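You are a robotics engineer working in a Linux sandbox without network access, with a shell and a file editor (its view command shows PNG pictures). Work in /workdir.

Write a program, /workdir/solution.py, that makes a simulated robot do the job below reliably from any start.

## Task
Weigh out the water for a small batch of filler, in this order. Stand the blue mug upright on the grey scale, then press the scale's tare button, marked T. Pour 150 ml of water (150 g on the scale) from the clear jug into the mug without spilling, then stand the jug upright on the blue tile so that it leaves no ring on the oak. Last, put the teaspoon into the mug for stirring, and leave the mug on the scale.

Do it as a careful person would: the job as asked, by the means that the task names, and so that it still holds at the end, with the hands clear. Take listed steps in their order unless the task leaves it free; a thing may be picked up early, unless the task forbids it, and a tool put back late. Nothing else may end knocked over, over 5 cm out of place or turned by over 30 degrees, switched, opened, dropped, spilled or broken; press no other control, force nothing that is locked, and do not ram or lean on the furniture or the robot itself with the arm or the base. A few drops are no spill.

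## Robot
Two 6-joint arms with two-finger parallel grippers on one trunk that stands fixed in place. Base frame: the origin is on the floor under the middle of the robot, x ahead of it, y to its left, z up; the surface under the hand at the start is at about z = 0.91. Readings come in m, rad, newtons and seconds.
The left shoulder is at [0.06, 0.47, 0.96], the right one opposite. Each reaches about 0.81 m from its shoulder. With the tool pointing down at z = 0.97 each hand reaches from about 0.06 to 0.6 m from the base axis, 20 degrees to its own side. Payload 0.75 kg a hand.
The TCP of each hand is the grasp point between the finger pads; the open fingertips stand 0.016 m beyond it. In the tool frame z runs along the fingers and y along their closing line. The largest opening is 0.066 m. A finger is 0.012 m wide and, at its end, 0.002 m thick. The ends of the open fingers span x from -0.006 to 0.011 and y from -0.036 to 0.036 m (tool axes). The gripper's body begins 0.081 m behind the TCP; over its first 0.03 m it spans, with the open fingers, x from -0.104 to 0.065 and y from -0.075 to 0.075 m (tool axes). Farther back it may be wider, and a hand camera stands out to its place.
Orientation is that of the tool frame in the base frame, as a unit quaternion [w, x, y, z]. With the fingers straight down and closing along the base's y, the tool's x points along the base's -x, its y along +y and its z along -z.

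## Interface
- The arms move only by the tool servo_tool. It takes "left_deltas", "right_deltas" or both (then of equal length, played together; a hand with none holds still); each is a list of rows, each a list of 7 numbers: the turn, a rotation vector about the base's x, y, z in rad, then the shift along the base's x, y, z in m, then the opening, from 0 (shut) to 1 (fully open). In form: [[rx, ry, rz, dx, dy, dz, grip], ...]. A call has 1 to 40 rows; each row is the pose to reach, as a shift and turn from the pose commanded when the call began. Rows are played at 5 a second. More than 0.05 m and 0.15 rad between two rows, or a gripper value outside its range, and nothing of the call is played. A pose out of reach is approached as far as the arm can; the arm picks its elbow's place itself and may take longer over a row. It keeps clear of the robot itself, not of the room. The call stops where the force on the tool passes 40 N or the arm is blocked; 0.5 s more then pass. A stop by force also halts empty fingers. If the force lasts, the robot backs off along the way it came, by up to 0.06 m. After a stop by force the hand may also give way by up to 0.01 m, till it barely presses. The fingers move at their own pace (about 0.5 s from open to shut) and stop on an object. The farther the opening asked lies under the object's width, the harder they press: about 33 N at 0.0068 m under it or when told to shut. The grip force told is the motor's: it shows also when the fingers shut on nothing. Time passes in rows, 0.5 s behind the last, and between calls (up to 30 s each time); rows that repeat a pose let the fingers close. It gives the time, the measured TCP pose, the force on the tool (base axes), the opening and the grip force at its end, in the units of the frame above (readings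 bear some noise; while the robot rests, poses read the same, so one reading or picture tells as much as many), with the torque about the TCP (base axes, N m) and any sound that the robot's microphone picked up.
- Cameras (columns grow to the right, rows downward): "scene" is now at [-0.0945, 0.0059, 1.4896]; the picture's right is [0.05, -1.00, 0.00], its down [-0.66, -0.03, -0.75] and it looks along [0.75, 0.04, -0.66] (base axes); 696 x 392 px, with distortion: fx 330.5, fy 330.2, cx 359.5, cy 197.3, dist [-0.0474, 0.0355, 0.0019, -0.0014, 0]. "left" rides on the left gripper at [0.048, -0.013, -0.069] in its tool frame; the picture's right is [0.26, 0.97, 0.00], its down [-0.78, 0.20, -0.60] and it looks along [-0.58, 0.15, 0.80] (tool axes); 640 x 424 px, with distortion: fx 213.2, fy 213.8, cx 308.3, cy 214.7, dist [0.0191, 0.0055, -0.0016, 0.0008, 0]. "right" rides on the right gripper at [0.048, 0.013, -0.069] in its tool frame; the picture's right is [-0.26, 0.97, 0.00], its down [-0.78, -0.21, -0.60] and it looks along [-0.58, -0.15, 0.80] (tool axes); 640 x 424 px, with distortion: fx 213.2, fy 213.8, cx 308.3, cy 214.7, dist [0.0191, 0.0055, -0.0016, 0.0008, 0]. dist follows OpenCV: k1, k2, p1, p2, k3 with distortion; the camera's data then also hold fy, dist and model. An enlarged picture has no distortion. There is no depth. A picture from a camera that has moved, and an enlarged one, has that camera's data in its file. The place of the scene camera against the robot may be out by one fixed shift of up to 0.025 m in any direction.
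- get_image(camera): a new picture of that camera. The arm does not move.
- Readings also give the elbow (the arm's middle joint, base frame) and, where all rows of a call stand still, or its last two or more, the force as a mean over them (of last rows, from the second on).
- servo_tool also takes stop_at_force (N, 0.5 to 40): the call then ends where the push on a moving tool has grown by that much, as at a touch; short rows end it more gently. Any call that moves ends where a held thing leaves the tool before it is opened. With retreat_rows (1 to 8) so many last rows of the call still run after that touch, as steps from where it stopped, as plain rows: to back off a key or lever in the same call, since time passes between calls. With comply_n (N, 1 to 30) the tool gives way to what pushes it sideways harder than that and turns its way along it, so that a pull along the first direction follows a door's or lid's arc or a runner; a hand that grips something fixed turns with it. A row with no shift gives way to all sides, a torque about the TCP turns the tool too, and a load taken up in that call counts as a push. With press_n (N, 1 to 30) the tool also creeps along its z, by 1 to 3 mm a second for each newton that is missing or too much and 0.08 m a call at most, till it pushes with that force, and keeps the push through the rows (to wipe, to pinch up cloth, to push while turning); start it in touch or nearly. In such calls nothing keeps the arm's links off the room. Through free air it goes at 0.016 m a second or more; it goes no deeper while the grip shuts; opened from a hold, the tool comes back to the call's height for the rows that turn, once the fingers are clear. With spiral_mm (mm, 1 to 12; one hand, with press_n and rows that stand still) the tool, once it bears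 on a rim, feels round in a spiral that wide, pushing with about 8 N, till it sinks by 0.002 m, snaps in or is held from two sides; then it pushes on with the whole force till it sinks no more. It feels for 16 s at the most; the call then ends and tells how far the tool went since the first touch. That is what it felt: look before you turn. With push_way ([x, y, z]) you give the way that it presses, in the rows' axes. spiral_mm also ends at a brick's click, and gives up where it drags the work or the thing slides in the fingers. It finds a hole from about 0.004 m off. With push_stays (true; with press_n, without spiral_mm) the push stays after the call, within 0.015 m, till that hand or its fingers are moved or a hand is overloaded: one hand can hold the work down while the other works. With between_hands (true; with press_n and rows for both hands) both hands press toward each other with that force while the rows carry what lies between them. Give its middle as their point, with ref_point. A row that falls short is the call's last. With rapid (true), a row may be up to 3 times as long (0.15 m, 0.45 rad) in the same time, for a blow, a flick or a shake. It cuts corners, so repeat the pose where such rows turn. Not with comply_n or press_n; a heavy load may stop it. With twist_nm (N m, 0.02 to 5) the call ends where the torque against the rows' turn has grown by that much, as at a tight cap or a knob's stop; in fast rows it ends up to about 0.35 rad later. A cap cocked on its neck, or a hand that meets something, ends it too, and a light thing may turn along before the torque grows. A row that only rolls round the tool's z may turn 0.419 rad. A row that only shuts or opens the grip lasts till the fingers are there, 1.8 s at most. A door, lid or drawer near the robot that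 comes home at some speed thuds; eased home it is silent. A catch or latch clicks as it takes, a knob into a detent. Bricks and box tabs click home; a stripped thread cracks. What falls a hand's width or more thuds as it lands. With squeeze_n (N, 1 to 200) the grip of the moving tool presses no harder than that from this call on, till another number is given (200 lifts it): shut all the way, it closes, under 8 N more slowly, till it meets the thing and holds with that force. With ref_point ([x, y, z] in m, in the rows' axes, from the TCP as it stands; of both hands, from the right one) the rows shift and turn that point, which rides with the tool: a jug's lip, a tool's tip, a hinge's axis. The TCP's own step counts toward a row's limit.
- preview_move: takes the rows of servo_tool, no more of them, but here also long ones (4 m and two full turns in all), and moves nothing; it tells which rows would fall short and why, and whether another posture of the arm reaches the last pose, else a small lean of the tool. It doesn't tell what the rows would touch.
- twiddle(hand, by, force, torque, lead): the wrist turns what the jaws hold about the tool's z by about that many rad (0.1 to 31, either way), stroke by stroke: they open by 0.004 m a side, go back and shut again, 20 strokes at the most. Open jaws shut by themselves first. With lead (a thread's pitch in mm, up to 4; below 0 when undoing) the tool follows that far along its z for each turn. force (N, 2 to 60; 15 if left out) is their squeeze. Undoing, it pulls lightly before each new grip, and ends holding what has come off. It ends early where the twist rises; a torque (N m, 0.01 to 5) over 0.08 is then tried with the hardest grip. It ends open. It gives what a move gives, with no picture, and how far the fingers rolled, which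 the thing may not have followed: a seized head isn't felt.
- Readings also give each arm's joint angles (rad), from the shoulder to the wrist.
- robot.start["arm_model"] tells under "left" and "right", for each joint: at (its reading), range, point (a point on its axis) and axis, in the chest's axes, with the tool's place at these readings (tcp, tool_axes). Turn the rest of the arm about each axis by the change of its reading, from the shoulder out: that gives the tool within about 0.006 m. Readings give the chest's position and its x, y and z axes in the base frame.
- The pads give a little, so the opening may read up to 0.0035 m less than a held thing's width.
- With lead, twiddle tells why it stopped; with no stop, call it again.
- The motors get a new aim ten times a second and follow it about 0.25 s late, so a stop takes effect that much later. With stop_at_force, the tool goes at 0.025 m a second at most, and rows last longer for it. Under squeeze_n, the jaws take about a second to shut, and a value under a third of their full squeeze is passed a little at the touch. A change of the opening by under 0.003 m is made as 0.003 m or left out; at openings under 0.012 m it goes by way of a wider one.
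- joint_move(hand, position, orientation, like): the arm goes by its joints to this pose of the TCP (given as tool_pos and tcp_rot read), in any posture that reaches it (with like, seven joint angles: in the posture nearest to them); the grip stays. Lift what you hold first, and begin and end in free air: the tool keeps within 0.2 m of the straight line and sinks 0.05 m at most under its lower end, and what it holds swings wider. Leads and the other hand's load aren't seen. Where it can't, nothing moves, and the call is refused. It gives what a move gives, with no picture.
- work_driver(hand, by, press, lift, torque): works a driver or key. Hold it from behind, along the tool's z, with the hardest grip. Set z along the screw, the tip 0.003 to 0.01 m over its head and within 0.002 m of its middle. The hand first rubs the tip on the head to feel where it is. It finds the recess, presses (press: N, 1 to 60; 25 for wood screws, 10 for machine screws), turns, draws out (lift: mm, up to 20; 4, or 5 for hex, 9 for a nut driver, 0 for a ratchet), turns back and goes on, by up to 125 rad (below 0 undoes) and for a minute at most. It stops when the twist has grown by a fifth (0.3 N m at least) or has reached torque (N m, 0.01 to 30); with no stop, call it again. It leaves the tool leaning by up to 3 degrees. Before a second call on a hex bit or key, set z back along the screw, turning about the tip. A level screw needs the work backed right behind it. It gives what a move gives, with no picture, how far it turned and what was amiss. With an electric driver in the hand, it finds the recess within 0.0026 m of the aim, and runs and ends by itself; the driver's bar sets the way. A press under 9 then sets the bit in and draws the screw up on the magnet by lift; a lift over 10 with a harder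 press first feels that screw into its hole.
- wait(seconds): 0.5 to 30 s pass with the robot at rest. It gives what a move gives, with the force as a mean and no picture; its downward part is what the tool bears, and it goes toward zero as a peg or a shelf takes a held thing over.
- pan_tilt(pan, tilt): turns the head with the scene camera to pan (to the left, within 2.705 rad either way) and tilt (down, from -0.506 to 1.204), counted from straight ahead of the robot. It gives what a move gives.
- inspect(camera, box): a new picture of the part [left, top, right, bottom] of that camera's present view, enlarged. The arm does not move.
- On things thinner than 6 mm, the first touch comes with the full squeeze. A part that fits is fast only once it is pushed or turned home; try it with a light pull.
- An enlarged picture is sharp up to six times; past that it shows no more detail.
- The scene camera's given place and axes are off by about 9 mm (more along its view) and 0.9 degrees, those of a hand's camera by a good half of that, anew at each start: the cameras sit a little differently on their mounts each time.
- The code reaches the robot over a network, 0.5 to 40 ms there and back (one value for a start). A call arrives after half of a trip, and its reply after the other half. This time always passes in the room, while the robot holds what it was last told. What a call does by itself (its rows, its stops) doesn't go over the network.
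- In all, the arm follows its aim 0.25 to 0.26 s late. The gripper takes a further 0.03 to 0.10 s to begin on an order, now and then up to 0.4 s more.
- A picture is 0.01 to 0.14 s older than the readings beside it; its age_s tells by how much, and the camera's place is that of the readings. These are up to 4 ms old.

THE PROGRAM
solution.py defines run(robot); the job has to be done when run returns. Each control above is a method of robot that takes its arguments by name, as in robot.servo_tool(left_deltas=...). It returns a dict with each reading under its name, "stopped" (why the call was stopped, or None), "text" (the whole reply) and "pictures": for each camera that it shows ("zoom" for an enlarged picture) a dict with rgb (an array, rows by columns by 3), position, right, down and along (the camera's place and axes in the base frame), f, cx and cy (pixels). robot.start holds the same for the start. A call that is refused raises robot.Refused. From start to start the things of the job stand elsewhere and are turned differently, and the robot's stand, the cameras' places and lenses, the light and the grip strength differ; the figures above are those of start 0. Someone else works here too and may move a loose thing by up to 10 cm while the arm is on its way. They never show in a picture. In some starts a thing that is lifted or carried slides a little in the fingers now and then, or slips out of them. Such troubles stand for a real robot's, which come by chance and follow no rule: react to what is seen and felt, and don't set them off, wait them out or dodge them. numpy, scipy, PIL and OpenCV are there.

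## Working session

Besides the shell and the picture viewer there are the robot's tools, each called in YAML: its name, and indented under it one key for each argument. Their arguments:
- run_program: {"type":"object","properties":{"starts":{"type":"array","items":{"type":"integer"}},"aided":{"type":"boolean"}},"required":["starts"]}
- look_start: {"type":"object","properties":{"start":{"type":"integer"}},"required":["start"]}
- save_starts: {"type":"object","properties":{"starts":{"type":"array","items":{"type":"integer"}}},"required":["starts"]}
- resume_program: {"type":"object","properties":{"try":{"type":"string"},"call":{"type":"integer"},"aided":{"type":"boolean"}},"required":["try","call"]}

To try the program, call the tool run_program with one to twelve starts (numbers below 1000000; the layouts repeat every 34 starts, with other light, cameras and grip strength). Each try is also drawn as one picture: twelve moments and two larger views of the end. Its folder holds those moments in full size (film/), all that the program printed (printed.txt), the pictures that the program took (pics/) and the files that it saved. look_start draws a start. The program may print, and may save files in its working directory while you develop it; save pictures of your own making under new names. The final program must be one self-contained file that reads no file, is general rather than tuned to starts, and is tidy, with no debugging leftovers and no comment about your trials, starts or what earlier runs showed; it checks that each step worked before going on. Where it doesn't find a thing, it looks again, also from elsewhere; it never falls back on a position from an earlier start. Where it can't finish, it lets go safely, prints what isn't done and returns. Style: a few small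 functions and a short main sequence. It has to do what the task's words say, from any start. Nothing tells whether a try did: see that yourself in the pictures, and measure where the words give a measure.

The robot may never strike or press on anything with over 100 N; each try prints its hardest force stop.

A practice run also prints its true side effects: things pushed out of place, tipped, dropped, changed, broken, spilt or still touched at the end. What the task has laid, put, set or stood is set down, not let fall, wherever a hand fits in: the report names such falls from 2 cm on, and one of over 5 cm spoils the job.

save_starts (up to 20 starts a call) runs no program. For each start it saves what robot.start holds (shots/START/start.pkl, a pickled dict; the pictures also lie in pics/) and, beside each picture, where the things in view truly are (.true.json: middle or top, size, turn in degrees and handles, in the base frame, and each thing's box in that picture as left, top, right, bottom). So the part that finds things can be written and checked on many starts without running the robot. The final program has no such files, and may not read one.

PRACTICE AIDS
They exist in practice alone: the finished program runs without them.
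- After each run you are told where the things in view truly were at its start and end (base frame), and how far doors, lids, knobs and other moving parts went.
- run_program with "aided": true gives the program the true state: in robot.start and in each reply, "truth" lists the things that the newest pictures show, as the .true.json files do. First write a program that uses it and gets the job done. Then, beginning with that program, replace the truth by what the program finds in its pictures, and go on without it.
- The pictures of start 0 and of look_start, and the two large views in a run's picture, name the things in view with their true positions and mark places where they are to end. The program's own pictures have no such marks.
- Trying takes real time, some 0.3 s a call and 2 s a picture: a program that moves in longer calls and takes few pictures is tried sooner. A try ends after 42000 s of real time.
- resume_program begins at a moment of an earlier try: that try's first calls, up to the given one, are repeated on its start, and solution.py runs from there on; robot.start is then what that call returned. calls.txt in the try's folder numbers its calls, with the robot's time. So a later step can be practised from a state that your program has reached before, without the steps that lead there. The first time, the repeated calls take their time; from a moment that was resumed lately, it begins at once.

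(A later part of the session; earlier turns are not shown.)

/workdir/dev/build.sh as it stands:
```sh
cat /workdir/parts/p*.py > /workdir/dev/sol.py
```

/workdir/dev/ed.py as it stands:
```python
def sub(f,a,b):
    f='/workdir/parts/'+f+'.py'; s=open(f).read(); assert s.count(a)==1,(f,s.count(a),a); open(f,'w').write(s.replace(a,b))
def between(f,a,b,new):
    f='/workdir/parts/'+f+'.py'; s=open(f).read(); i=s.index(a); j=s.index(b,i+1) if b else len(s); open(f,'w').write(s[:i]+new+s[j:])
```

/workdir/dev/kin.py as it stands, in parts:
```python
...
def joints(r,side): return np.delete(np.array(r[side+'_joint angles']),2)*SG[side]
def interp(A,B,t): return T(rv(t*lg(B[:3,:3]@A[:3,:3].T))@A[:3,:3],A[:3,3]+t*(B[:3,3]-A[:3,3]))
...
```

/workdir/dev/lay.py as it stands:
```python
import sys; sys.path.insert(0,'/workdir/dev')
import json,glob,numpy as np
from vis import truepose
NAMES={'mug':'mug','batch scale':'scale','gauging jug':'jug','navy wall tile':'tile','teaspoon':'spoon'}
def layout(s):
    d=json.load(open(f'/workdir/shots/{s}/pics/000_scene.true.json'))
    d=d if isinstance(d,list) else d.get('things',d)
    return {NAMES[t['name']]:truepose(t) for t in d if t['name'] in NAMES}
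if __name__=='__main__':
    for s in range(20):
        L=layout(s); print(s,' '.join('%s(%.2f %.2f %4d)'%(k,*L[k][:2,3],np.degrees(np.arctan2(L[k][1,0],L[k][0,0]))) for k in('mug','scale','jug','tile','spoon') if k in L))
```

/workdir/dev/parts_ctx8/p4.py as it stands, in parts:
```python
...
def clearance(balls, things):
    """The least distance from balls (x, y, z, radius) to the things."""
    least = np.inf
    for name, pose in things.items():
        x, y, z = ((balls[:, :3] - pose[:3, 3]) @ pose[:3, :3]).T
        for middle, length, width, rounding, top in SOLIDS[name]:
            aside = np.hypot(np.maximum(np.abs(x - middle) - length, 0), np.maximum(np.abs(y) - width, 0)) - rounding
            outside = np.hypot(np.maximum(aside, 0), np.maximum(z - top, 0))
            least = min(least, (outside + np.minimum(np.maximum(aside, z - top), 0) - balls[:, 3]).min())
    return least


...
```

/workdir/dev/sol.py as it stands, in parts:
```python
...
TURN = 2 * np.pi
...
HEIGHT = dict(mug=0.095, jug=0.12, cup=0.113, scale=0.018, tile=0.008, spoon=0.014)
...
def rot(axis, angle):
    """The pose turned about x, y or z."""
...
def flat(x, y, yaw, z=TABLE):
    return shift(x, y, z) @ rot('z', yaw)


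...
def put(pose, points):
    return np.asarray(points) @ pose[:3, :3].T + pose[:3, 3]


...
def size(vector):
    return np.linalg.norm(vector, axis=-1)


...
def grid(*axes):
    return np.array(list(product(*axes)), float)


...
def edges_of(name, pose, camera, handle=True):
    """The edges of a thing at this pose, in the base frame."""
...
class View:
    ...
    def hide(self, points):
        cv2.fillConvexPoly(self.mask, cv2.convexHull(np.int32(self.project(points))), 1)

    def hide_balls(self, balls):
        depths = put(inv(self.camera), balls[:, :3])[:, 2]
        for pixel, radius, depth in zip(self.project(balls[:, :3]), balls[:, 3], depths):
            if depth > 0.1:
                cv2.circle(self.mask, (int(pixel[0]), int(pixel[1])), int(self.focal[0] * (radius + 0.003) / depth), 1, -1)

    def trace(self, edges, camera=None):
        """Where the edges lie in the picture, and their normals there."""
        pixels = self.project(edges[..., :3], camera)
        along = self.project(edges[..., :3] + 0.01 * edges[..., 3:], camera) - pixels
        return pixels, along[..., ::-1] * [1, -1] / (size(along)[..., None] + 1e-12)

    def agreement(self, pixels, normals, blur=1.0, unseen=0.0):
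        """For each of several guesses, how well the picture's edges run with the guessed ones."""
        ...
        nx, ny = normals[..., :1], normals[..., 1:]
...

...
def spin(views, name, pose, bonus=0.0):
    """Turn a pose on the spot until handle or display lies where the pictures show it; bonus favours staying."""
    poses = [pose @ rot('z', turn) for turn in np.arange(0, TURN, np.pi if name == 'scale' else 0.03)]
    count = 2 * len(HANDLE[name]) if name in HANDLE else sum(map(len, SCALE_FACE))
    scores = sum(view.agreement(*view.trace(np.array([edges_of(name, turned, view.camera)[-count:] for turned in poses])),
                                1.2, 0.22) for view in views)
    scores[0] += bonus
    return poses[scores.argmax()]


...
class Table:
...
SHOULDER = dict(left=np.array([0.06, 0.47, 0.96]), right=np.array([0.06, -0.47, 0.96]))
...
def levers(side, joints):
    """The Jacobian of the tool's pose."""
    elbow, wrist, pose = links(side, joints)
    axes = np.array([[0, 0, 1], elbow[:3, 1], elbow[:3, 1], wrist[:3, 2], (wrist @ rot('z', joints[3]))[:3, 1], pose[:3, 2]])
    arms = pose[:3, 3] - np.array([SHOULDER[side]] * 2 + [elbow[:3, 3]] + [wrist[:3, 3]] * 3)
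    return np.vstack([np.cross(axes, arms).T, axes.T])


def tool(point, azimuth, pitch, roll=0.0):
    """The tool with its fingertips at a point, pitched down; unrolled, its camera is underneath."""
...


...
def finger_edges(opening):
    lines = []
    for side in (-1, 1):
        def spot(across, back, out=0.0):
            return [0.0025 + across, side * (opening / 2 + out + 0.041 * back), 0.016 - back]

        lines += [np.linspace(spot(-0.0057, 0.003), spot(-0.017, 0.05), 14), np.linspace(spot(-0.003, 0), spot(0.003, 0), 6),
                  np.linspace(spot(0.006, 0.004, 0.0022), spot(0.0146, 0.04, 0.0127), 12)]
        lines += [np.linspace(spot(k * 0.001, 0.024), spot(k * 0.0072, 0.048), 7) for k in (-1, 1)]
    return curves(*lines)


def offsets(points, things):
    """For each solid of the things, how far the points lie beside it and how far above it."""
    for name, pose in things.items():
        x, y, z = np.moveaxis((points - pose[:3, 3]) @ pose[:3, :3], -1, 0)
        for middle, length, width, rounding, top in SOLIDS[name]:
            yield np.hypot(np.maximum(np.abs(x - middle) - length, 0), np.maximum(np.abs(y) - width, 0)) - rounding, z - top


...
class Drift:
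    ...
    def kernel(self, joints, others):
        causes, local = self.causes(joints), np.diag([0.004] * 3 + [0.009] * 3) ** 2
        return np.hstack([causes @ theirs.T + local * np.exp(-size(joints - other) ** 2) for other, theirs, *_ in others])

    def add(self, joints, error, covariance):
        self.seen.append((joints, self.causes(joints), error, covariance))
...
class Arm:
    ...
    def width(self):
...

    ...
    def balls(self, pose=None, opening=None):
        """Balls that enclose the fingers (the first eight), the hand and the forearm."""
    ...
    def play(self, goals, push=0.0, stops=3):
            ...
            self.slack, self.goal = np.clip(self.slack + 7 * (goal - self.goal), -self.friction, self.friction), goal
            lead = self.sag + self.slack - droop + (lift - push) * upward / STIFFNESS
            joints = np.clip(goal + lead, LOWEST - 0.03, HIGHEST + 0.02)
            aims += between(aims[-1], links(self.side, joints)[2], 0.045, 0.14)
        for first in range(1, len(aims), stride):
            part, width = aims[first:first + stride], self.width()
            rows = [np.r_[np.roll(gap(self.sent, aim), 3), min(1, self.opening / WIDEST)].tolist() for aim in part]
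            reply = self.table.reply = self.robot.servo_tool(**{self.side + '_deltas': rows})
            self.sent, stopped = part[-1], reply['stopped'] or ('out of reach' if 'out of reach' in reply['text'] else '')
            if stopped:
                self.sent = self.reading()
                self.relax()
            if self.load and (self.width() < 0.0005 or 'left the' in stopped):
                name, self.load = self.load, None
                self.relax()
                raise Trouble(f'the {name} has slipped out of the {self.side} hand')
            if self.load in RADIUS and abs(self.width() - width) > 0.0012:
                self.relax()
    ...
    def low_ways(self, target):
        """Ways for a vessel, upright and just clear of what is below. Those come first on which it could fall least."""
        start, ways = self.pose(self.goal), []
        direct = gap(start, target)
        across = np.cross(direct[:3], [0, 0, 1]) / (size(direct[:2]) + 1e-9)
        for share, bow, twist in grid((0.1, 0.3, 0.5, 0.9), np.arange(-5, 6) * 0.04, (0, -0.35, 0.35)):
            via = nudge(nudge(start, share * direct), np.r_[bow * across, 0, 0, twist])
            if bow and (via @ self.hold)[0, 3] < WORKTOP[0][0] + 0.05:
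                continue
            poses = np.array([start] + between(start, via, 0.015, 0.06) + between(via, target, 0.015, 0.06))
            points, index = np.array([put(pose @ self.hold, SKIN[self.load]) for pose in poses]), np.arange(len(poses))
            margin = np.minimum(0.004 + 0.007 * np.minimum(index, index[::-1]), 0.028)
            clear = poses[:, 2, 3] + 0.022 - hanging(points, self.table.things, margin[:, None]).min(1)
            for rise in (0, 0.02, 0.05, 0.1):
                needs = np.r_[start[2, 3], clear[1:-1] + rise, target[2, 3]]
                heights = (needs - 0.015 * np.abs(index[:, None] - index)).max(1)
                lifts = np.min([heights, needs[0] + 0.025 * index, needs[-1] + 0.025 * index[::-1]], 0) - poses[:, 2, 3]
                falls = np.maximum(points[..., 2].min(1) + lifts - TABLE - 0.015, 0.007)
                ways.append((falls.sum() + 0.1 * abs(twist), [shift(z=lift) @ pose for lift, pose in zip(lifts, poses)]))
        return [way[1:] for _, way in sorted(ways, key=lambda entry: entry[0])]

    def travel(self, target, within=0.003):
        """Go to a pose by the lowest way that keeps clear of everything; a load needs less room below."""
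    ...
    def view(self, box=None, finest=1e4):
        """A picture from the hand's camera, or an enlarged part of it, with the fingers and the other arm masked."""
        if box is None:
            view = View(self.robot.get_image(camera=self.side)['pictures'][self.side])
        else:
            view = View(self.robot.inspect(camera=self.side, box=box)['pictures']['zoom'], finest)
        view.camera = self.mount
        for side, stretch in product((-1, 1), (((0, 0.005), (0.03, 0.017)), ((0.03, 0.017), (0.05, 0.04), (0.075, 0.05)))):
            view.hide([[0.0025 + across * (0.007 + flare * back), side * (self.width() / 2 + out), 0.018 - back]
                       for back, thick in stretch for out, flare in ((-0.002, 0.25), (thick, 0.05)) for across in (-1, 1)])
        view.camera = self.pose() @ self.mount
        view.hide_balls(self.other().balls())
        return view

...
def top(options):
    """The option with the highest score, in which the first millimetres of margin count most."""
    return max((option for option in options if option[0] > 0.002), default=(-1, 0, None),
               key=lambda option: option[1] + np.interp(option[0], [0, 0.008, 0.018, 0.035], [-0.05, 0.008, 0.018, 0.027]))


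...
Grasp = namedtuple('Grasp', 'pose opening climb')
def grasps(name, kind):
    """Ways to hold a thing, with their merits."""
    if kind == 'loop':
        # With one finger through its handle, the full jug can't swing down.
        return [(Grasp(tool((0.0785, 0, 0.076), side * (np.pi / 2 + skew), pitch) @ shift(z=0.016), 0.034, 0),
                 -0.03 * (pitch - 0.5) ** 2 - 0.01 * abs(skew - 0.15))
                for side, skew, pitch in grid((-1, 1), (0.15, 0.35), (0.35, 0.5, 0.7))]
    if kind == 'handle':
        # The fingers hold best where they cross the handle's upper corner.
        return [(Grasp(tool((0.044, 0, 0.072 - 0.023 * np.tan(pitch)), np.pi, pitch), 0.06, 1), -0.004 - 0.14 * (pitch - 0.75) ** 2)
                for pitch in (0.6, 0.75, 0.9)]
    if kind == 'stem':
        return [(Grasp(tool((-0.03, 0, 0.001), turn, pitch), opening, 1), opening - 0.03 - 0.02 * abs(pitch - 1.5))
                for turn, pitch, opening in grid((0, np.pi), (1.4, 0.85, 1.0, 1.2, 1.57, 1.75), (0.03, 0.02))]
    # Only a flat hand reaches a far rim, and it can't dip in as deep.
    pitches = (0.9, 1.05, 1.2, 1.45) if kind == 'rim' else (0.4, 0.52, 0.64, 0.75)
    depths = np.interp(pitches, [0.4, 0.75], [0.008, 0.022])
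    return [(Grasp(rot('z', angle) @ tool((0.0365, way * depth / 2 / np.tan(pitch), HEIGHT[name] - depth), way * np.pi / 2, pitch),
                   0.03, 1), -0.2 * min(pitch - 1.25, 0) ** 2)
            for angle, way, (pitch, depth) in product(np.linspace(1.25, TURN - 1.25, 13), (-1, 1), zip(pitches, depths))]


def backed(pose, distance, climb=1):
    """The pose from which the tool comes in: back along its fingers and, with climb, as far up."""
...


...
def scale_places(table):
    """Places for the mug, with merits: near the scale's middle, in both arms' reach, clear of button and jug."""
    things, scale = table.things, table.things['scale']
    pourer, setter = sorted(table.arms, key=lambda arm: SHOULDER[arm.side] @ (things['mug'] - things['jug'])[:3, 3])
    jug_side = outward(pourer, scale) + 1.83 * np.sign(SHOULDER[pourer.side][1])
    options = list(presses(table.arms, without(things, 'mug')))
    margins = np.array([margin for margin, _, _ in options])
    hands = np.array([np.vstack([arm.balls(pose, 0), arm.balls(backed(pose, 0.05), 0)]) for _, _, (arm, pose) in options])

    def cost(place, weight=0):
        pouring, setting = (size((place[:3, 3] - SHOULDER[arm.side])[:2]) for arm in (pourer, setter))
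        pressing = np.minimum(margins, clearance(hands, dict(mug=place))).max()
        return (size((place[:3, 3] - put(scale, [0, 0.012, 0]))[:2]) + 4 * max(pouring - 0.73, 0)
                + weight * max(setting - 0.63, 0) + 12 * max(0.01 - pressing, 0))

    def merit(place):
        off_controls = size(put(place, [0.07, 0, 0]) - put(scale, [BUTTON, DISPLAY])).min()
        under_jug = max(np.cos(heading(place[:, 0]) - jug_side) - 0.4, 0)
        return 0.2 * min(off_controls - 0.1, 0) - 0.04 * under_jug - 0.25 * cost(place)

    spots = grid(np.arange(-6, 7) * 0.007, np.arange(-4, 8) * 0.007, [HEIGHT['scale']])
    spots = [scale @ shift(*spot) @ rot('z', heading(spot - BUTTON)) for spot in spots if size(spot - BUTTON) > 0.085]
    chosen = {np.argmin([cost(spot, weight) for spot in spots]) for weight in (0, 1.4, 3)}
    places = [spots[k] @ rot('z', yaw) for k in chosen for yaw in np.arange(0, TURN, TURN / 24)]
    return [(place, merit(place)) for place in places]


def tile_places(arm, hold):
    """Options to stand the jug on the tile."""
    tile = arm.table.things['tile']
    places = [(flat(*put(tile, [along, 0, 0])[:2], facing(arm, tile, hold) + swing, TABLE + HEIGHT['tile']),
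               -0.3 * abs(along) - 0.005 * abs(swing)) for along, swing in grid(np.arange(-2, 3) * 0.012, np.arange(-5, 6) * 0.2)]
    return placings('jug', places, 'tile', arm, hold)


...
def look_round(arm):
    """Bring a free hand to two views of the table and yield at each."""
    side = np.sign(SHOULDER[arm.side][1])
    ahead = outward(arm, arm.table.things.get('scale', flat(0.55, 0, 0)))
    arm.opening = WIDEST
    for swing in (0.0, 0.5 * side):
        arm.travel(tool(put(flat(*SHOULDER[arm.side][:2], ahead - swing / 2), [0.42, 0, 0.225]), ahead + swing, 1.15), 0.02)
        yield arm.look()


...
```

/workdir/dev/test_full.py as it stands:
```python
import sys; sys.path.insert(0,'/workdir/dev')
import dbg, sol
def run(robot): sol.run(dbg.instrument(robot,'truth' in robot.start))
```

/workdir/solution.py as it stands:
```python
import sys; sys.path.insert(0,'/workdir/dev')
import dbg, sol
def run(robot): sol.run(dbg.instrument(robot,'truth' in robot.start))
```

```bash
cd /workdir && cp dev/sol.py /tmp/sol_before.py && python - <<'EOF'
import sys; sys.path.insert(0,'dev')
from ed import *
sub('p2','''                cv2.circle(self.mask, (int(pixel[0]), int(pixel[1])), int(self.focal[0] * (radius + 0.003) / depth), 1, -1)
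''','''                cv2.circle(self.mask, pixel.astype(int).tolist(), int(self.focal[0] * (radius + 0.003) / depth), 1, -1)
''')
sub('p3','''    scores = sum(view.agreement(*view.trace(np.array([edges_of(name, turned, view.camera)[-count:] for turned in poses])),
                                1.2, 0.22) for view in views)
''','''    guesses = [np.array([edges_of(name, turned, view.camera)[-count:] for turned in poses]) for view in views]
    scores = sum(view.agreement(*view.trace(edges), 1.2, 0.22) for view, edges in zip(views, guesses))
''')
sub('p4','''    axes = np.array([[0, 0, 1], elbow[:3, 1], elbow[:3, 1], wrist[:3, 2], (wrist @ rot('z', joints[3]))[:3, 1], pose[:3, 2]])
''','''    twisted = wrist @ rot('z', joints[3])
    axes = np.array([[0, 0, 1], elbow[:3, 1], elbow[:3, 1], wrist[:3, 2], twisted[:3, 1], pose[:3, 2]])
''')
sub('p4','''        lines += [np.linspace(spot(-0.0057, 0.003), spot(-0.017, 0.05), 14), np.linspace(spot(-0.003, 0), spot(0.003, 0), 6),
''','''        lines += [np.linspace(spot(-0.0057, 0.003), spot(-0.017, 0.05), 14),
                  np.linspace(spot(-0.003, 0), spot(0.003, 0), 6),
''')
sub('p4','''            yield np.hypot(np.maximum(np.abs(x - middle) - length, 0), np.maximum(np.abs(y) - width, 0)) - rounding, z - top
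''','''            aside = np.hypot(np.maximum(np.abs(x - middle) - length, 0), np.maximum(np.abs(y) - width, 0))
            yield aside - rounding, z - top
''')
sub('p4','''        return np.hstack([causes @ theirs.T + local * np.exp(-size(joints - other) ** 2) for other, theirs, *_ in others])
''','''        return np.hstack([causes @ theirs.T + local * np.exp(-size(joints - other) ** 2)
                          for other, theirs, *_ in others])
''')
sub('p5','''            self.sent, stopped = part[-1], reply['stopped'] or ('out of reach' if 'out of reach' in reply['text'] else '')
''','''            self.sent = part[-1]
            stopped = reply['stopped'] or ('out of reach' if 'out of reach' in reply['text'] else '')
''')
sub('p5','''                lifts = np.min([heights, needs[0] + 0.025 * index, needs[-1] + 0.025 * index[::-1]], 0) - poses[:, 2, 3]
''','''                heights = np.min([heights, needs[0] + 0.025 * index, needs[-1] + 0.025 * index[::-1]], 0)
                lifts = heights - poses[:, 2, 3]
''')
sub('p5','''        for side, stretch in product((-1, 1), (((0, 0.005), (0.03, 0.017)), ((0.03, 0.017), (0.05, 0.04), (0.075, 0.05)))):
            view.hide([[0.0025 + across * (0.007 + flare * back), side * (self.width() / 2 + out), 0.018 - back]
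                       for back, thick in stretch for out, flare in ((-0.002, 0.25), (thick, 0.05)) for across in (-1, 1)])
''','''        profile = (0, 0.005), (0.03, 0.017), (0.05, 0.04), (0.075, 0.05)
        for side, stretch in product((-1, 1), (profile[:2], profile[1:])):
            view.hide([[0.0025 + across * (0.007 + flare * back), side * (self.width() / 2 + out), 0.018 - back]
                       for back, thick in stretch for across in (-1, 1)
                       for out, flare in ((-0.002, 0.25), (thick, 0.05))])
''')
sub('p6','''    return max((option for option in options if option[0] > 0.002), default=(-1, 0, None),
               key=lambda option: option[1] + np.interp(option[0], [0, 0.008, 0.018, 0.035], [-0.05, 0.008, 0.018, 0.027]))
''','''    def score(option):
        return option[1] + np.interp(option[0], [0, 0.008, 0.018, 0.035], [-0.05, 0.008, 0.018, 0.027])

    return max((option for option in options if option[0] > 0.002), default=(-1, 0, None), key=score)
''')
sub('p6','''        return [(Grasp(tool((0.044, 0, 0.072 - 0.023 * np.tan(pitch)), np.pi, pitch), 0.06, 1), -0.004 - 0.14 * (pitch - 0.75) ** 2)
                for pitch in (0.6, 0.75, 0.9)]
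''','''        return [(Grasp(tool((0.044, 0, 0.072 - 0.023 * np.tan(pitch)), np.pi, pitch), 0.06, 1),
                 -0.004 - 0.14 * (pitch - 0.75) ** 2) for pitch in (0.6, 0.75, 0.9)]
''')
sub('p6','''    return [(Grasp(rot('z', angle) @ tool((0.0365, way * depth / 2 / np.tan(pitch), HEIGHT[name] - depth), way * np.pi / 2, pitch),
                   0.03, 1), -0.2 * min(pitch - 1.25, 0) ** 2)
            for angle, way, (pitch, depth) in product(np.linspace(1.25, TURN - 1.25, 13), (-1, 1), zip(pitches, depths))]
''','''    pinches = [(tool((0.0365, way * depth / 2 / np.tan(pitch), HEIGHT[name] - depth), way * np.pi / 2, pitch), pitch)
               for way, (pitch, depth) in product((-1, 1), zip(pitches, depths))]
    return [(Grasp(rot('z', angle) @ pose, 0.03, 1), -0.2 * min(pitch - 1.25, 0) ** 2)
            for angle, (pose, pitch) in product(np.linspace(1.25, TURN - 1.25, 13), pinches)]
''')
sub('p6','''    hands = np.array([np.vstack([arm.balls(pose, 0), arm.balls(backed(pose, 0.05), 0)]) for _, _, (arm, pose) in options])
''','''    hands = np.array([np.vstack([arm.balls(pose, 0), arm.balls(backed(pose, 0.05), 0)]) for *_, (arm, pose) in options])
''')
sub('p6','''               -0.3 * abs(along) - 0.005 * abs(swing)) for along, swing in grid(np.arange(-2, 3) * 0.012, np.arange(-5, 6) * 0.2)]
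''','''               -0.3 * abs(along) - 0.005 * abs(swing))
              for along, swing in grid(np.arange(-2, 3) * 0.012, np.arange(-5, 6) * 0.2)]
''')
sub('p7','''        arm.travel(tool(put(flat(*SHOULDER[arm.side][:2], ahead - swing / 2), [0.42, 0, 0.225]), ahead + swing, 1.15), 0.02)
''','''        spot = put(flat(*SHOULDER[arm.side][:2], ahead - swing / 2), [0.42, 0, 0.225])
        arm.travel(tool(spot, ahead + swing, 1.15), 0.02)
''')
EOF
sh dev/build.sh; python dev/lint.py; python - <<'EOF'
import sys; sys.path[:0]=['/workdir/dev','/tmp']
import sol, sol_before as old, numpy as np
for n,k in [('mug','rim'),('jug','far rim'),('mug','handle')]:
    a,b=sol.grasps(n,k),old.grasps(n,k)
    print(len(a),len(b),max(np.abs(x[0].pose-y[0].pose).max()+abs(x[1]-y[1]) for x,y in zip(a,b)))
j=np.array([.1,.3,1.2,.4,1.1,.2]); print(np.abs(sol.levers('left',j)-old.levers('left',j)).max(), np.abs(sol.finger_edges(.03)-old.finger_edges(.03)).max())
EOF
OMP_NUM_THREADS=1 timeout 550 python dev/t60.py "[0]" | tail -5
```

```text
unused ['_', '__init__']
undefined []
zoom unused locals {'name'}
1745 lines; longest 121 over 120: 1
104 104 0.0
104 104 0.0
3 3 0.0
0.0 0.0
15/0  ok r mug p1.20, n18 36/41, l jug p1.45, n42 22/22, l jug p0.35 loop-1.72, n12 31/53, n16 32/41, r spoon p1.40, off 0 14 [] 11s
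18/0  ok r mug p0.60, n22 30/41, l jug p0.35 loop-1.92, n19 32/53, n16 34/41, l spoon p1.40, off -42 -28 [] 4s
17/0  ok r mug p1.05, n27 22/22, r mug p0.75, n19 34/41, l jug p1.20, n26 22/22, l jug p0.35 loop-1.72, n16 25/53, n12 28/38, r spoon p1.40, off -42 -28 [] 10s
19/0  ok r mug p1.20, n22 34/41, l jug p1.20, n28 22/22, l jug p0.35 loop-1.72, n19 27/53, n6 31/38, r spoon p1.40, off -42 -28 [] 8s
20 of 20 falls mean 31 >50: 0.03 >70: 0.02 n 79
```

```bash
cd /workdir && awk 'length>120{print FILENAME": "FNR": "$0}' parts/p*.py; python -c "
import cv2,numpy as np
m=np.zeros((10,10),np.uint8); cv2.circle(m,np.array([3.2,4.7]).astype(int).tolist(),2,1,-1); print(m.sum())"; cp dev/test_full.py solution.py
```

```text
parts/p5.py: 199:                 ways.append((falls.sum() + 0.1 * abs(twist), [shift(z=lift) @ pose for lift, pose in zip(lifts, poses)]))
13
```

run_program:
  starts: [145,146,147,148,149,150,151,152,153,154,155,170]
  aided: true

```text
start 145: the program ran to its end; ended at 500 s after 486 calls; force stops 0; side effects: none; picture: runs/056_start145/film.png
truly, at the start (base frame, m): mug middle [0.566, -0.098, 0.957], turned 1.0 degrees; batch scale middle [0.555, 0.09, 0.919], turned -158.0 degrees; batch scale tare button middle [0.472, 0.149, 0.929], slid to -0.0 (shut 0.0, open 0.002); gauging jug middle [0.38, 0.384, 0.97], turned 88.0 degrees; navy wall tile middle [0.682, 0.332, 0.914], turned -4.0 degrees; teaspoon middle [0.316, 0.06, 0.917], turned 145.0 degrees
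truly, at the end (base frame, m): mug middle [0.554, 0.059, 0.975], turned -114.0 degrees; batch scale middle [0.555, 0.09, 0.919], turned -158.0 degrees; batch scale tare button middle [0.472, 0.149, 0.929], slid to -0.0 (shut 0.0, open 0.002); gauging jug middle [0.683, 0.352, 0.978], turned 78.0 degrees; navy wall tile middle [0.682, 0.332, 0.914], turned -4.0 degrees; teaspoon middle [0.559, 0.079, 1.005], turned 51.0 degrees
truly, parts that move: batch scale tare button slides from 0 (shut) to 2 (open) mm: -0 at the start, -0 to 2 on the way, -0 at the end
Trying to stand the mug on the scale: the mug is no longer where it was.
Trying to pour the water: the jug has slid in the left hand.
Trying to put the teaspoon into the mug: the spoon has slipped out of the left hand.
Done, with 148 g of water in the mug.

start 146: the program ran to its end; ended at 328 s after 337 calls; force stops 0; side effects: none; picture: runs/056_start146/film.png
truly, at the start (base frame, m): mug middle [0.521, -0.221, 0.957], turned -173.0 degrees; batch scale middle [0.542, -0.028, 0.919], turned -77.0 degrees; batch scale tare button middle [0.471, -0.101, 0.929], slid to -0.0 (shut 0.0, open 0.002); gauging jug middle [0.4, 0.346, 0.97], turned 105.0 degrees; navy wall tile middle [0.577, 0.346, 0.914], turned 73.0 degrees; teaspoon middle [0.306, 0.04, 0.917], turned 175.0 degrees
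truly, at the end (base frame, m): mug middle [0.542, -0.031, 0.975], turned -152.0 degrees; batch scale middle [0.542, -0.028, 0.919], turned -77.0 degrees; batch scale tare button middle [0.471, -0.101, 0.929], slid to -0.0 (shut 0.0, open 0.002); gauging jug middle [0.566, 0.365, 0.978], turned 114.0 degrees; navy wall tile middle [0.577, 0.346, 0.914], turned 73.0 degrees; teaspoon middle [0.573, -0.041, 1.0], turned 124.0 degrees
truly, parts that move: batch scale tare button slides from 0 (shut) to 2 (open) mm: -0 at the start, -0 to 2 on the way, -0 at the end
Done, with 146 g of water in the mug.

start 147: the program ran to its end; ended at 318 s after 294 calls; force stops 0; side effects: none; picture: runs/056_start147/film.png
truly, at the start (base frame, m): mug middle [0.475, -0.155, 0.957], turned -171.0 degrees; batch scale middle [0.568, 0.038, 0.919], turned 106.0 degrees; gauging jug middle [0.381, 0.263, 0.97], turned 55.0 degrees; navy wall tile middle [0.695, 0.281, 0.914], turned -87.0 degrees; teaspoon middle [0.345, -0.004, 0.917], turned 123.0 degrees
truly, at the end (base frame, m): mug middle [0.548, 0.024, 0.975], turned -136.0 degrees; batch scale middle [0.568, 0.038, 0.919], turned 106.0 degrees; batch scale tare button middle [0.636, 0.114, 0.929], slid to -0.0 (shut 0.0, open 0.002); gauging jug middle [0.702, 0.296, 0.978], turned 61.0 degrees; navy wall tile middle [0.695, 0.281, 0.914], turned -87.0 degrees; teaspoon middle [0.554, 0.016, 0.997], turned 60.0 degrees
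truly, parts that move: batch scale tare button slides from 0 (shut) to 2 (open) mm: -0 at the start, -0 to 2 on the way, -0 at the end
Done, with 148 g of water in the mug.

start 148: the program ran to its end; ended at 296 s after 302 calls; force stops 0; side effects: none; picture: runs/056_start148/film.png
truly, at the start (base frame, m): mug middle [0.544, -0.248, 0.957], turned -139.0 degrees; batch scale middle [0.584, -0.027, 0.919], turned 163.0 degrees; batch scale tare button middle [0.557, 0.071, 0.929], slid to -0.0 (shut 0.0, open 0.002); gauging jug middle [0.403, 0.348, 0.97], turned 134.0 degrees; navy wall tile middle [0.756, 0.264, 0.914], turned 1.0 degrees; teaspoon middle [0.411, -0.065, 0.917], turned 118.0 degrees
truly, at the end (base frame, m): mug middle [0.569, -0.05, 0.975], turned -138.0 degrees; batch scale middle [0.584, -0.027, 0.919], turned 163.0 degrees; batch scale tare button middle [0.557, 0.071, 0.929], slid to -0.0 (shut 0.0, open 0.002); gauging jug middle [0.748, 0.288, 0.978], turned 112.0 degrees; navy wall tile middle [0.756, 0.264, 0.914], turned 1.0 degrees; teaspoon middle [0.597, -0.018, 1.001], turned -120.0 degrees
truly, parts that move: batch scale tare button slides from 0 (shut) to 2 (open) mm: -0 at the start, -0 to 2 on the way, -0 at the end
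Done, with 149 g of water in the mug.

start 149: the program ran to its end; ended at 468 s after 478 calls; force stops 4, the hardest at 40 N; side effects: none; picture: runs/056_start149/film.png
truly, at the start (base frame, m): mug middle [0.615, -0.343, 0.957], turned 26.0 degrees; batch scale middle [0.544, -0.098, 0.919], turned 6.0 degrees; batch scale tare button middle [0.607, -0.178, 0.929], slid to -0.0 (shut 0.0, open 0.002); gauging jug middle [0.513, 0.166, 0.97], turned -31.0 degrees; navy wall tile middle [0.681, 0.158, 0.914], turned -180.0 degrees; teaspoon middle [0.389, -0.174, 0.917], turned 112.0 degrees
truly, at the end (base frame, m): mug middle [0.534, -0.064, 0.975], turned -7.0 degrees; batch scale middle [0.544, -0.098, 0.919], turned 6.0 degrees; batch scale tare button middle [0.607, -0.178, 0.929], slid to -0.0 (shut 0.0, open 0.002); gauging jug middle [0.665, 0.179, 0.978], turned 116.0 degrees; navy wall tile middle [0.681, 0.158, 0.914], turned -180.0 degrees; teaspoon middle [0.538, -0.051, 1.0], turned -154.0 degrees
truly, parts that move: batch scale tare button slides from 0 (shut) to 2 (open) mm: -0 at the start, -0 to 2 on the way, -0 at the end
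Trying to stand the mug on the scale: the right hand bears on something.
Done, with 149 g of water in the mug.

start 150: the program ran to its end; ended at 431 s after 446 calls; force stops 0; side effects: none; picture: runs/056_start150/film.png
truly, at the start (base frame, m): mug middle [0.375, -0.242, 0.957], turned -115.0 degrees; batch scale middle [0.526, -0.039, 0.919], turned 8.0 degrees; batch scale tare button middle [0.592, -0.117, 0.929], slid to -0.0 (shut 0.0, open 0.002); gauging jug middle [0.313, 0.162, 0.97], turned 150.0 degrees; navy wall tile middle [0.611, 0.272, 0.914], turned 88.0 degrees; teaspoon middle [0.383, -0.076, 0.917], turned -96.0 degrees
truly, at the end (base frame, m): mug middle [0.512, -0.033, 0.975], turned -158.0 degrees; batch scale middle [0.526, -0.039, 0.919], turned 8.0 degrees; batch scale tare button middle [0.592, -0.117, 0.929], slid to -0.0 (shut 0.0, open 0.002); gauging jug middle [0.327, 0.155, 0.97], turned 159.0 degrees; navy wall tile middle [0.611, 0.272, 0.914], turned 88.0 degrees; teaspoon middle [0.383, -0.076, 0.917], turned -96.0 degrees
truly, parts that move: batch scale tare button slides from 0 (shut) to 2 (open) mm: -0 at the start, -0 to 2 on the way, -0 at the end
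Trying to pour the water: there is no way to pour.
Trying to pour the water: there is no way to pour.
Trying to pour the water: there is no way to pour.
Trying to pour the water: there is no way to pour.
Trying to pour the water: there is no way to pour.
Trying to pour the water: there is no way to pour.
Trying to pour the water: there is no way to pour.
Trying to pour the water: there is no way to pour.
Not done: pour the water; stand the jug on the tile; put the teaspoon into the mug

start 151: the program ran to its end; ended at 487 s after 470 calls; force stops 0; side effects: none; picture: runs/056_start151/film.png
truly, at the start (base frame, m): mug middle [0.462, -0.336, 0.957], turned 90.0 degrees; batch scale middle [0.438, -0.09, 0.919], turned 6.0 degrees; batch scale tare button middle [0.501, -0.17, 0.929], slid to -0.0 (shut 0.0, open 0.002); gauging jug middle [0.353, 0.131, 0.97], turned -51.0 degrees; navy wall tile middle [0.642, 0.173, 0.914], turned 152.0 degrees; teaspoon middle [0.289, -0.157, 0.917], turned 87.0 degrees
truly, at the end (base frame, m): mug middle [0.426, -0.059, 0.975], turned 123.0 degrees; batch scale middle [0.438, -0.09, 0.919], turned 6.0 degrees; batch scale tare button middle [0.501, -0.17, 0.929], slid to -0.0 (shut 0.0, open 0.002); gauging jug middle [0.641, 0.194, 0.978], turned 99.0 degrees; navy wall tile middle [0.642, 0.173, 0.914], turned 152.0 degrees; teaspoon middle [0.461, -0.063, 1.002], turned -164.0 degrees
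truly, parts that move: batch scale tare button slides from 0 (shut) to 2 (open) mm: -0 at the start, -0 to 2 on the way, -0 at the end
Trying to stand the mug on the scale: the mug is no longer where it was.
Trying to pour the water: the jug is no longer where it was.
Trying to pour the water: the jug has slid in the left hand.
Done, with 151 g of water in the mug.

start 152: the program ran to its end; ended at 283 s after 284 calls; force stops 0; side effects: none; picture: runs/056_start152/film.png
truly, at the start (base frame, m): mug middle [0.532, -0.305, 0.957], turned -45.0 degrees; batch scale middle [0.535, -0.021, 0.919], turned -88.0 degrees; batch scale tare button middle [0.451, -0.079, 0.929], slid to -0.0 (shut 0.0, open 0.002); gauging jug middle [0.411, 0.179, 0.97], turned -168.0 degrees; navy wall tile middle [0.607, 0.211, 0.914], turned 71.0 degrees; teaspoon middle [0.364, -0.222, 0.917], turned 73.0 degrees
truly, at the end (base frame, m): mug middle [0.537, -0.054, 0.975], turned -49.0 degrees; batch scale middle [0.535, -0.021, 0.919], turned -88.0 degrees; batch scale tare button middle [0.451, -0.079, 0.929], slid to -0.0 (shut 0.0, open 0.002); gauging jug middle [0.583, 0.202, 0.978], turned -162.0 degrees; navy wall tile middle [0.607, 0.211, 0.914], turned 71.0 degrees; teaspoon middle [0.547, -0.032, 1.0], turned -165.0 degrees
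truly, parts that move: batch scale tare button slides from 0 (shut) to 2 (open) mm: -0 at the start, -0 to 2 on the way, -0 at the end
Done, with 150 g of water in the mug.

start 153: the program ran to its end; ended at 475 s after 450 calls; force stops 0; side effects: none; picture: runs/056_start153/film.png
truly, at the start (base frame, m): mug middle [0.672, -0.342, 0.957], turned 56.0 degrees; batch scale middle [0.615, -0.1, 0.919], turned -90.0 degrees; batch scale tare button middle [0.529, -0.155, 0.929], slid to -0.0 (shut 0.0, open 0.002); gauging jug middle [0.432, 0.082, 0.97], turned -165.0 degrees; navy wall tile middle [0.755, 0.182, 0.914], turned 162.0 degrees; teaspoon middle [0.445, -0.257, 0.917], turned -100.0 degrees
truly, at the end (base frame, m): mug middle [0.578, -0.073, 0.975], turned -121.0 degrees; batch scale middle [0.615, -0.1, 0.919], turned -90.0 degrees; batch scale tare button middle [0.529, -0.155, 0.929], slid to -0.0 (shut 0.0, open 0.002); gauging jug middle [0.733, 0.206, 0.978], turned 103.0 degrees; navy wall tile middle [0.755, 0.182, 0.914], turned 162.0 degrees; teaspoon middle [0.61, -0.053, 0.999], turned -170.0 degrees
truly, parts that move: batch scale tare button slides from 0 (shut) to 2 (open) mm: -0 at the start, -0 to 2 on the way, -0 at the end
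Trying to stand the mug on the scale: the mug is no longer where it was.
Trying to pour the water: the jug has slid in the left hand.
Trying to pour the water: the jug has slid in the left hand.
Done, with 150 g of water in the mug.

start 154: the program ran to its end; ended at 377 s after 421 calls; force stops 3, the hardest at 40 N; side effects: none; picture: runs/056_start154/film.png
truly, at the start (base frame, m): mug middle [0.593, -0.295, 0.957], turned 135.0 degrees; batch scale middle [0.64, 0.052, 0.919], turned -20.0 degrees; gauging jug middle [0.441, 0.298, 0.97], turned 83.0 degrees; navy wall tile middle [0.752, 0.325, 0.914], turned 23.0 degrees; teaspoon middle [0.416, 0.1, 0.917], turned 56.0 degrees
truly, at the end (base frame, m): mug middle [0.596, 0.025, 0.975], turned -138.0 degrees; batch scale middle [0.64, 0.052, 0.919], turned -20.0 degrees; batch scale tare button middle [0.662, -0.048, 0.929], slid to -0.0 (shut 0.0, open 0.002); gauging jug middle [0.756, 0.344, 0.978], turned 84.0 degrees; navy wall tile middle [0.752, 0.325, 0.914], turned 23.0 degrees; teaspoon middle [0.621, 0.019, 0.999], turned 139.0 degrees
truly, parts that move: batch scale tare button slides from 0 (shut) to 2 (open) mm: -0 at the start, -0 to 2 on the way, -0 at the end
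Trying to put the teaspoon into the mug: the spoon is not in the mug.
Trying to put the teaspoon into the mug: there is no way to take the spoon.
Trying to put the teaspoon into the mug: there is no way to take the spoon.
Trying to put the teaspoon into the mug: there is no way to take the spoon.
Trying to put the teaspoon into the mug: there is no way to take the spoon.
Trying to put the teaspoon into the mug: there is no way to take the spoon.
Trying to put the teaspoon into the mug: there is no way to take the spoon.
Trying to put the teaspoon into the mug: there is no way to take the spoon.
Not done: put the teaspoon into the mug

start 155: the program ran to its end; ended at 356 s after 344 calls; force stops 0; side effects: none; picture: runs/056_start155/film.png
truly, at the start (base frame, m): mug middle [0.448, -0.417, 0.957], turned 116.0 degrees; batch scale middle [0.537, -0.168, 0.919], turned -104.0 degrees; batch scale tare button middle [0.44, -0.201, 0.929], slid to -0.0 (shut 0.0, open 0.002); gauging jug middle [0.377, 0.064, 0.97], turned -9.0 degrees; navy wall tile middle [0.644, 0.009, 0.914], turned -8.0 degrees; teaspoon middle [0.332, -0.351, 0.917], turned 100.0 degrees
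truly, at the end (base frame, m): mug middle [0.513, -0.105, 0.975], turned 122.0 degrees; batch scale middle [0.537, -0.168, 0.919], turned -104.0 degrees; batch scale tare button middle [0.44, -0.201, 0.929], slid to -0.0 (shut 0.0, open 0.002); gauging jug middle [0.646, 0.035, 0.978], turned 88.0 degrees; navy wall tile middle [0.644, 0.009, 0.914], turned -8.0 degrees; teaspoon middle [0.545, -0.114, 1.0], turned -169.0 degrees
truly, parts that move: batch scale tare button slides from 0 (shut) to 2 (open) mm: -0 at the start, -0 to 2 on the way, -0 at the end
Trying to pour the water: the handle of the jug points elsewhere.
Done, with 149 g of water in the mug.

start 170: the program ran to its end; ended at 340 s after 387 calls; force stops 0; side effects: none; picture: runs/056_start170/film.png
truly, at the start (base frame, m): mug middle [0.447, -0.3, 0.957], turned 163.0 degrees; batch scale middle [0.541, -0.045, 0.919], turned 100.0 degrees; gauging jug middle [0.391, 0.188, 0.97], turned -172.0 degrees; navy wall tile middle [0.629, 0.229, 0.914], turned 17.0 degrees; teaspoon middle [0.321, -0.019, 0.917], turned 156.0 degrees
truly, at the end (base frame, m): mug middle [0.507, -0.044, 0.975], turned 178.0 degrees; batch scale middle [0.541, -0.045, 0.919], turned 100.0 degrees; gauging jug middle [0.606, 0.229, 0.978], turned -177.0 degrees; navy wall tile middle [0.629, 0.229, 0.914], turned 17.0 degrees; teaspoon middle [0.321, -0.019, 0.917], turned 156.0 degrees
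truly, parts that move: batch scale tare button slides from 0 (shut) to 2 (open) mm: -0 at the start, -0 to 2 on the way, -0 at the end
Trying to pour the water: there is no way to pour.
Trying to pour the water: the jug has run dry.
Trying to pour the water: there is no way to pour.
Trying to pour the water: there is no way to pour.
Trying to pour the water: there is no way to pour.
Trying to pour the water: there is no way to pour.
Trying to pour the water: there is no way to pour.
Trying to pour the water: there is no way to pour.
Not done: pour the water; stand the jug on the tile; put the teaspoon into the mug
```

```bash
cd /workdir; L=runs/056_start150/log.txt; awk '/STEP pour/{f=1} f' $L | grep -v "inspect\|get_image" | cut -c1-170 | head -90
```

```text
   == STEP pour the water wall 417 cpu 17
   CHECKPOINT pour 102
   -- match mug 0.6
   -- locate mug (528 -44 928 y-160 t0) 0.61
   -- update mug True (528 -44 928 y-160 t0)
   -- match jug 0.73
   -- locate jug (332 137 910 y149 t0) 0.72
   -- update jug True (332 137 910 y149 t0)
   >> take jug
105 servo_tool t133.7 l n23 p[ 302.6  266.  1050.5] F[-10.8   1.8  -2.6] w34.0
   -- register  n151 [ -5.8  -0.2  -1.2  12.8 -13.   -2.2]
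   -- match jug 0.76
   -- match jug 0.43
   -- spin jug (332 137 910 y149 t0) (332 137 910 y149 t0)
108 servo_tool t136.5 l n7 p[ 276.7  217.8 1007.8] F[3.2 0.4 5.2] w34.0
109 servo_tool t137.2 l n1 p[ 276.2  215.7 1006.2] F[-1.2  2.4 -7.6] w34.0
110 servo_tool t137.9 l n1 p[ 276.8  215.3 1009.6] F[-0.4 -2.  -8.4] w34.0
   -- register  n75 [ 0.4  0.9  0.4 -5.1 -0.4 -2.7]
   -- match jug 0.77
   -- match jug 0.63
113 servo_tool t139.8 l n4 p[266.2 188.7 994.4] F[3.8 1.5 7.2] w34.0
   -- register  n41 [  1.6   4.4   0.9   3.8   4.6 -40. ]
   -- match jug 0.68
   -- match jug 0.7
116 servo_tool t141.2 l n1 p[266.1 187.7 994.5] F[2.1 2.1 5.7] w9.9
117 servo_tool t142.3 l n3 p[ 266.7  188.2 1013.9] F[ -0.8  -0.2 -13.5] w8.8 H[18 53 18] t7 f916
   -- register  n0 [0. 0. 0. 0. 0. 0.]
   -- register ['jug'] n80 [ -0.1  -0.4  -1.1  95.8  43.6 -19.1]
   -- register ['jug'] n84 [   0.4    0.2   -0.  -117.   188.   -17.1]
   -- register ['jug'] n86 [  -0.4   -0.    -1.3 -369.9  232.6    7.1]
   -- register ['jug'] n0 [  -3.2   -1.5   -2.4 -236.7   77.1   43.2]
   -- track 13 (328 144 921 y148 t7) ERR [-0.1 -0.1 -2.9] yaw 148 tilt 7
121 servo_tool t145.0 l n2 p[ 265.4  188.7 1028.4] F[ -0.7  -1.3 -13.3] w8.8 H[19 53 18] t7 f931
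   -- register  n0 [0. 0. 0. 0. 0. 0.]
   -- register ['jug'] n90 [-0.8  0.3  0.2 -6.2 -3.4  5.8]
   -- register ['jug'] n91 [  -0.4    0.6   -0.3 -238.7   88.9    1.7]
   -- register ['jug'] n89 [   0.3    0.9    0.9 -444.1  237.5   -4.9]
   -- register ['jug'] n0 [  -3.4   -0.9   -1.4 -307.9   16.1    9.9]
   -- track 2 (326 145 936 y148 t7) ERR [-0.7  0.6 -1.5] yaw 148 tilt 7
   -- match mug 0.63
   -- locate mug (528 -44 928 y-160 t0) 0.65
   -- update mug True (528 -44 928 y-160 t0)
   >> recover
   >> put_back
   -- register  n0 [0. 0. 0. 0. 0. 0.]
   -- register ['jug'] n84 [ -0.1   1.   -0.5  -6.3 -13.3  -9.3]
   -- register ['jug'] n81 [   0.8   -0.8    0.8 -220.4   98.4    2.6]
   -- register ['jug'] n88 [   1.7    0.5    0.8 -433.9  241.8   -6.2]
   -- register ['jug'] n39 [  -3.1   -5.    -0.2 -390.6  145.6  -13.8]
   -- track 2 (327 145 937 y148 t6) ERR [-0.7  1.1 -2.3] yaw 148 tilt 7
   >> set_down
129 servo_tool t149.6 l n2 p[ 265.9  187.8 1015.8] F[ 2.  -0.9  3.5] w8.8 H[19 52 18] t2 f928
   -- register  n0 [0. 0. 0. 0. 0. 0.]
   -- register ['jug'] n91 [ -0.3  -1.1   0.6  -3.3  14.1 -14.2]
   -- register ['jug'] n97 [  -0.4   -1.1    0.7 -234.9  105.6  -24. ]
   -- register ['jug'] n101 [  -0.1   -1.3    0.6 -462.   198.6  -36.5]
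   -- register ['jug'] n36 [  -0.1    2.9   -1.4 -434.2  143.3  -35.2]
   -- track 4 (329 136 929 y148 t2) ERR [-2.3 -1.2  1.3] yaw 150 tilt 2
133 servo_tool t152.1 l n2 p[ 267.   189.1 1009.6] F[ 1.3 -0.7  3.3] w8.8 H[19 52 18] t1 f922
134 servo_tool t152.8 l n1 p[ 267.3  188.2 1008.7] F[4.5 1.4 3.9] w8.8 H[19 52 18] t1 f923
135 servo_tool t153.6 l n1 p[ 266.2  187.6 1001.4] F[2.6 0.3 3.3] w8.8 H[19 51 18] t1 f916
136 servo_tool t154.3 l n1 p[266.2 187.7 997.2] F[2.9 1.  3.9] w8.8 H[19 51 17] t1 f912
137 servo_tool t155.0 l n1 p[266.6 187.4 994.8] F[2.1 1.  4.9] w8.8 H[20 52 18] t1 f910
138 servo_tool t155.7 l n1 p[266.8 186.4 994. ] F[ 2.5  3.  10.2] w8.8 H[20 51 18] t1 f909
   -- descend [ -0.9  -1.6  -1.5 -13.7 -14.8   5.4]
   >> release
139 servo_tool t156.9 l n1 p[266.3 185.7 993.3] F[ 6.1 -0.2 -0.5] w34.0
140 servo_tool t159.1 l n8 p[ 285.3  249.3 1021.9] F[ 0.  -2.1 -9.2] w34.0
141 servo_tool t164.6 l n25 p[ 300.1  524.7 1189.2] F[ 0.3  1.3 -9. ] w34.0
142 servo_tool t165.8 r n3 p[ 315.6 -514.9 1195.7] F[ -6.9  -1.1 -12.1] w0.0
   -- match scale 0.72
   -- locate scale (524 -56 910 y7 t0) 0.74
   -- update scale True (524 -56 910 y7 t0)
   -- match tile 0.96
   -- locate tile (616 255 910 y86 t0) 0.96
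   -- update tile True (616 255 910 y86 t0)
   -- match cup 0.85
   -- locate cup (726 -137 910 y171 t0) 0.85
   -- update cup True (726 -137 910 y171 t0)
   -- match spoon 0.7
   -- locate spoon (379 -91 910 y-96 t0) 0.69
   -- update spoon True (379 -91 910 y-96 t0)
   -- match mug 0.62
   -- locate mug (528 -44 928 y-160 t0) 0.62
   -- update mug True (528 -44 928 y-160 t0)
   -- match jug 0.68
   -- locate jug (333 136 910 y149 t0) 0.75
   -- update jug True (333 136 910 y149 t0)
   -- match mug 0.63
   -- locate mug (528 -44 928 y-160 t0) 0.60
```

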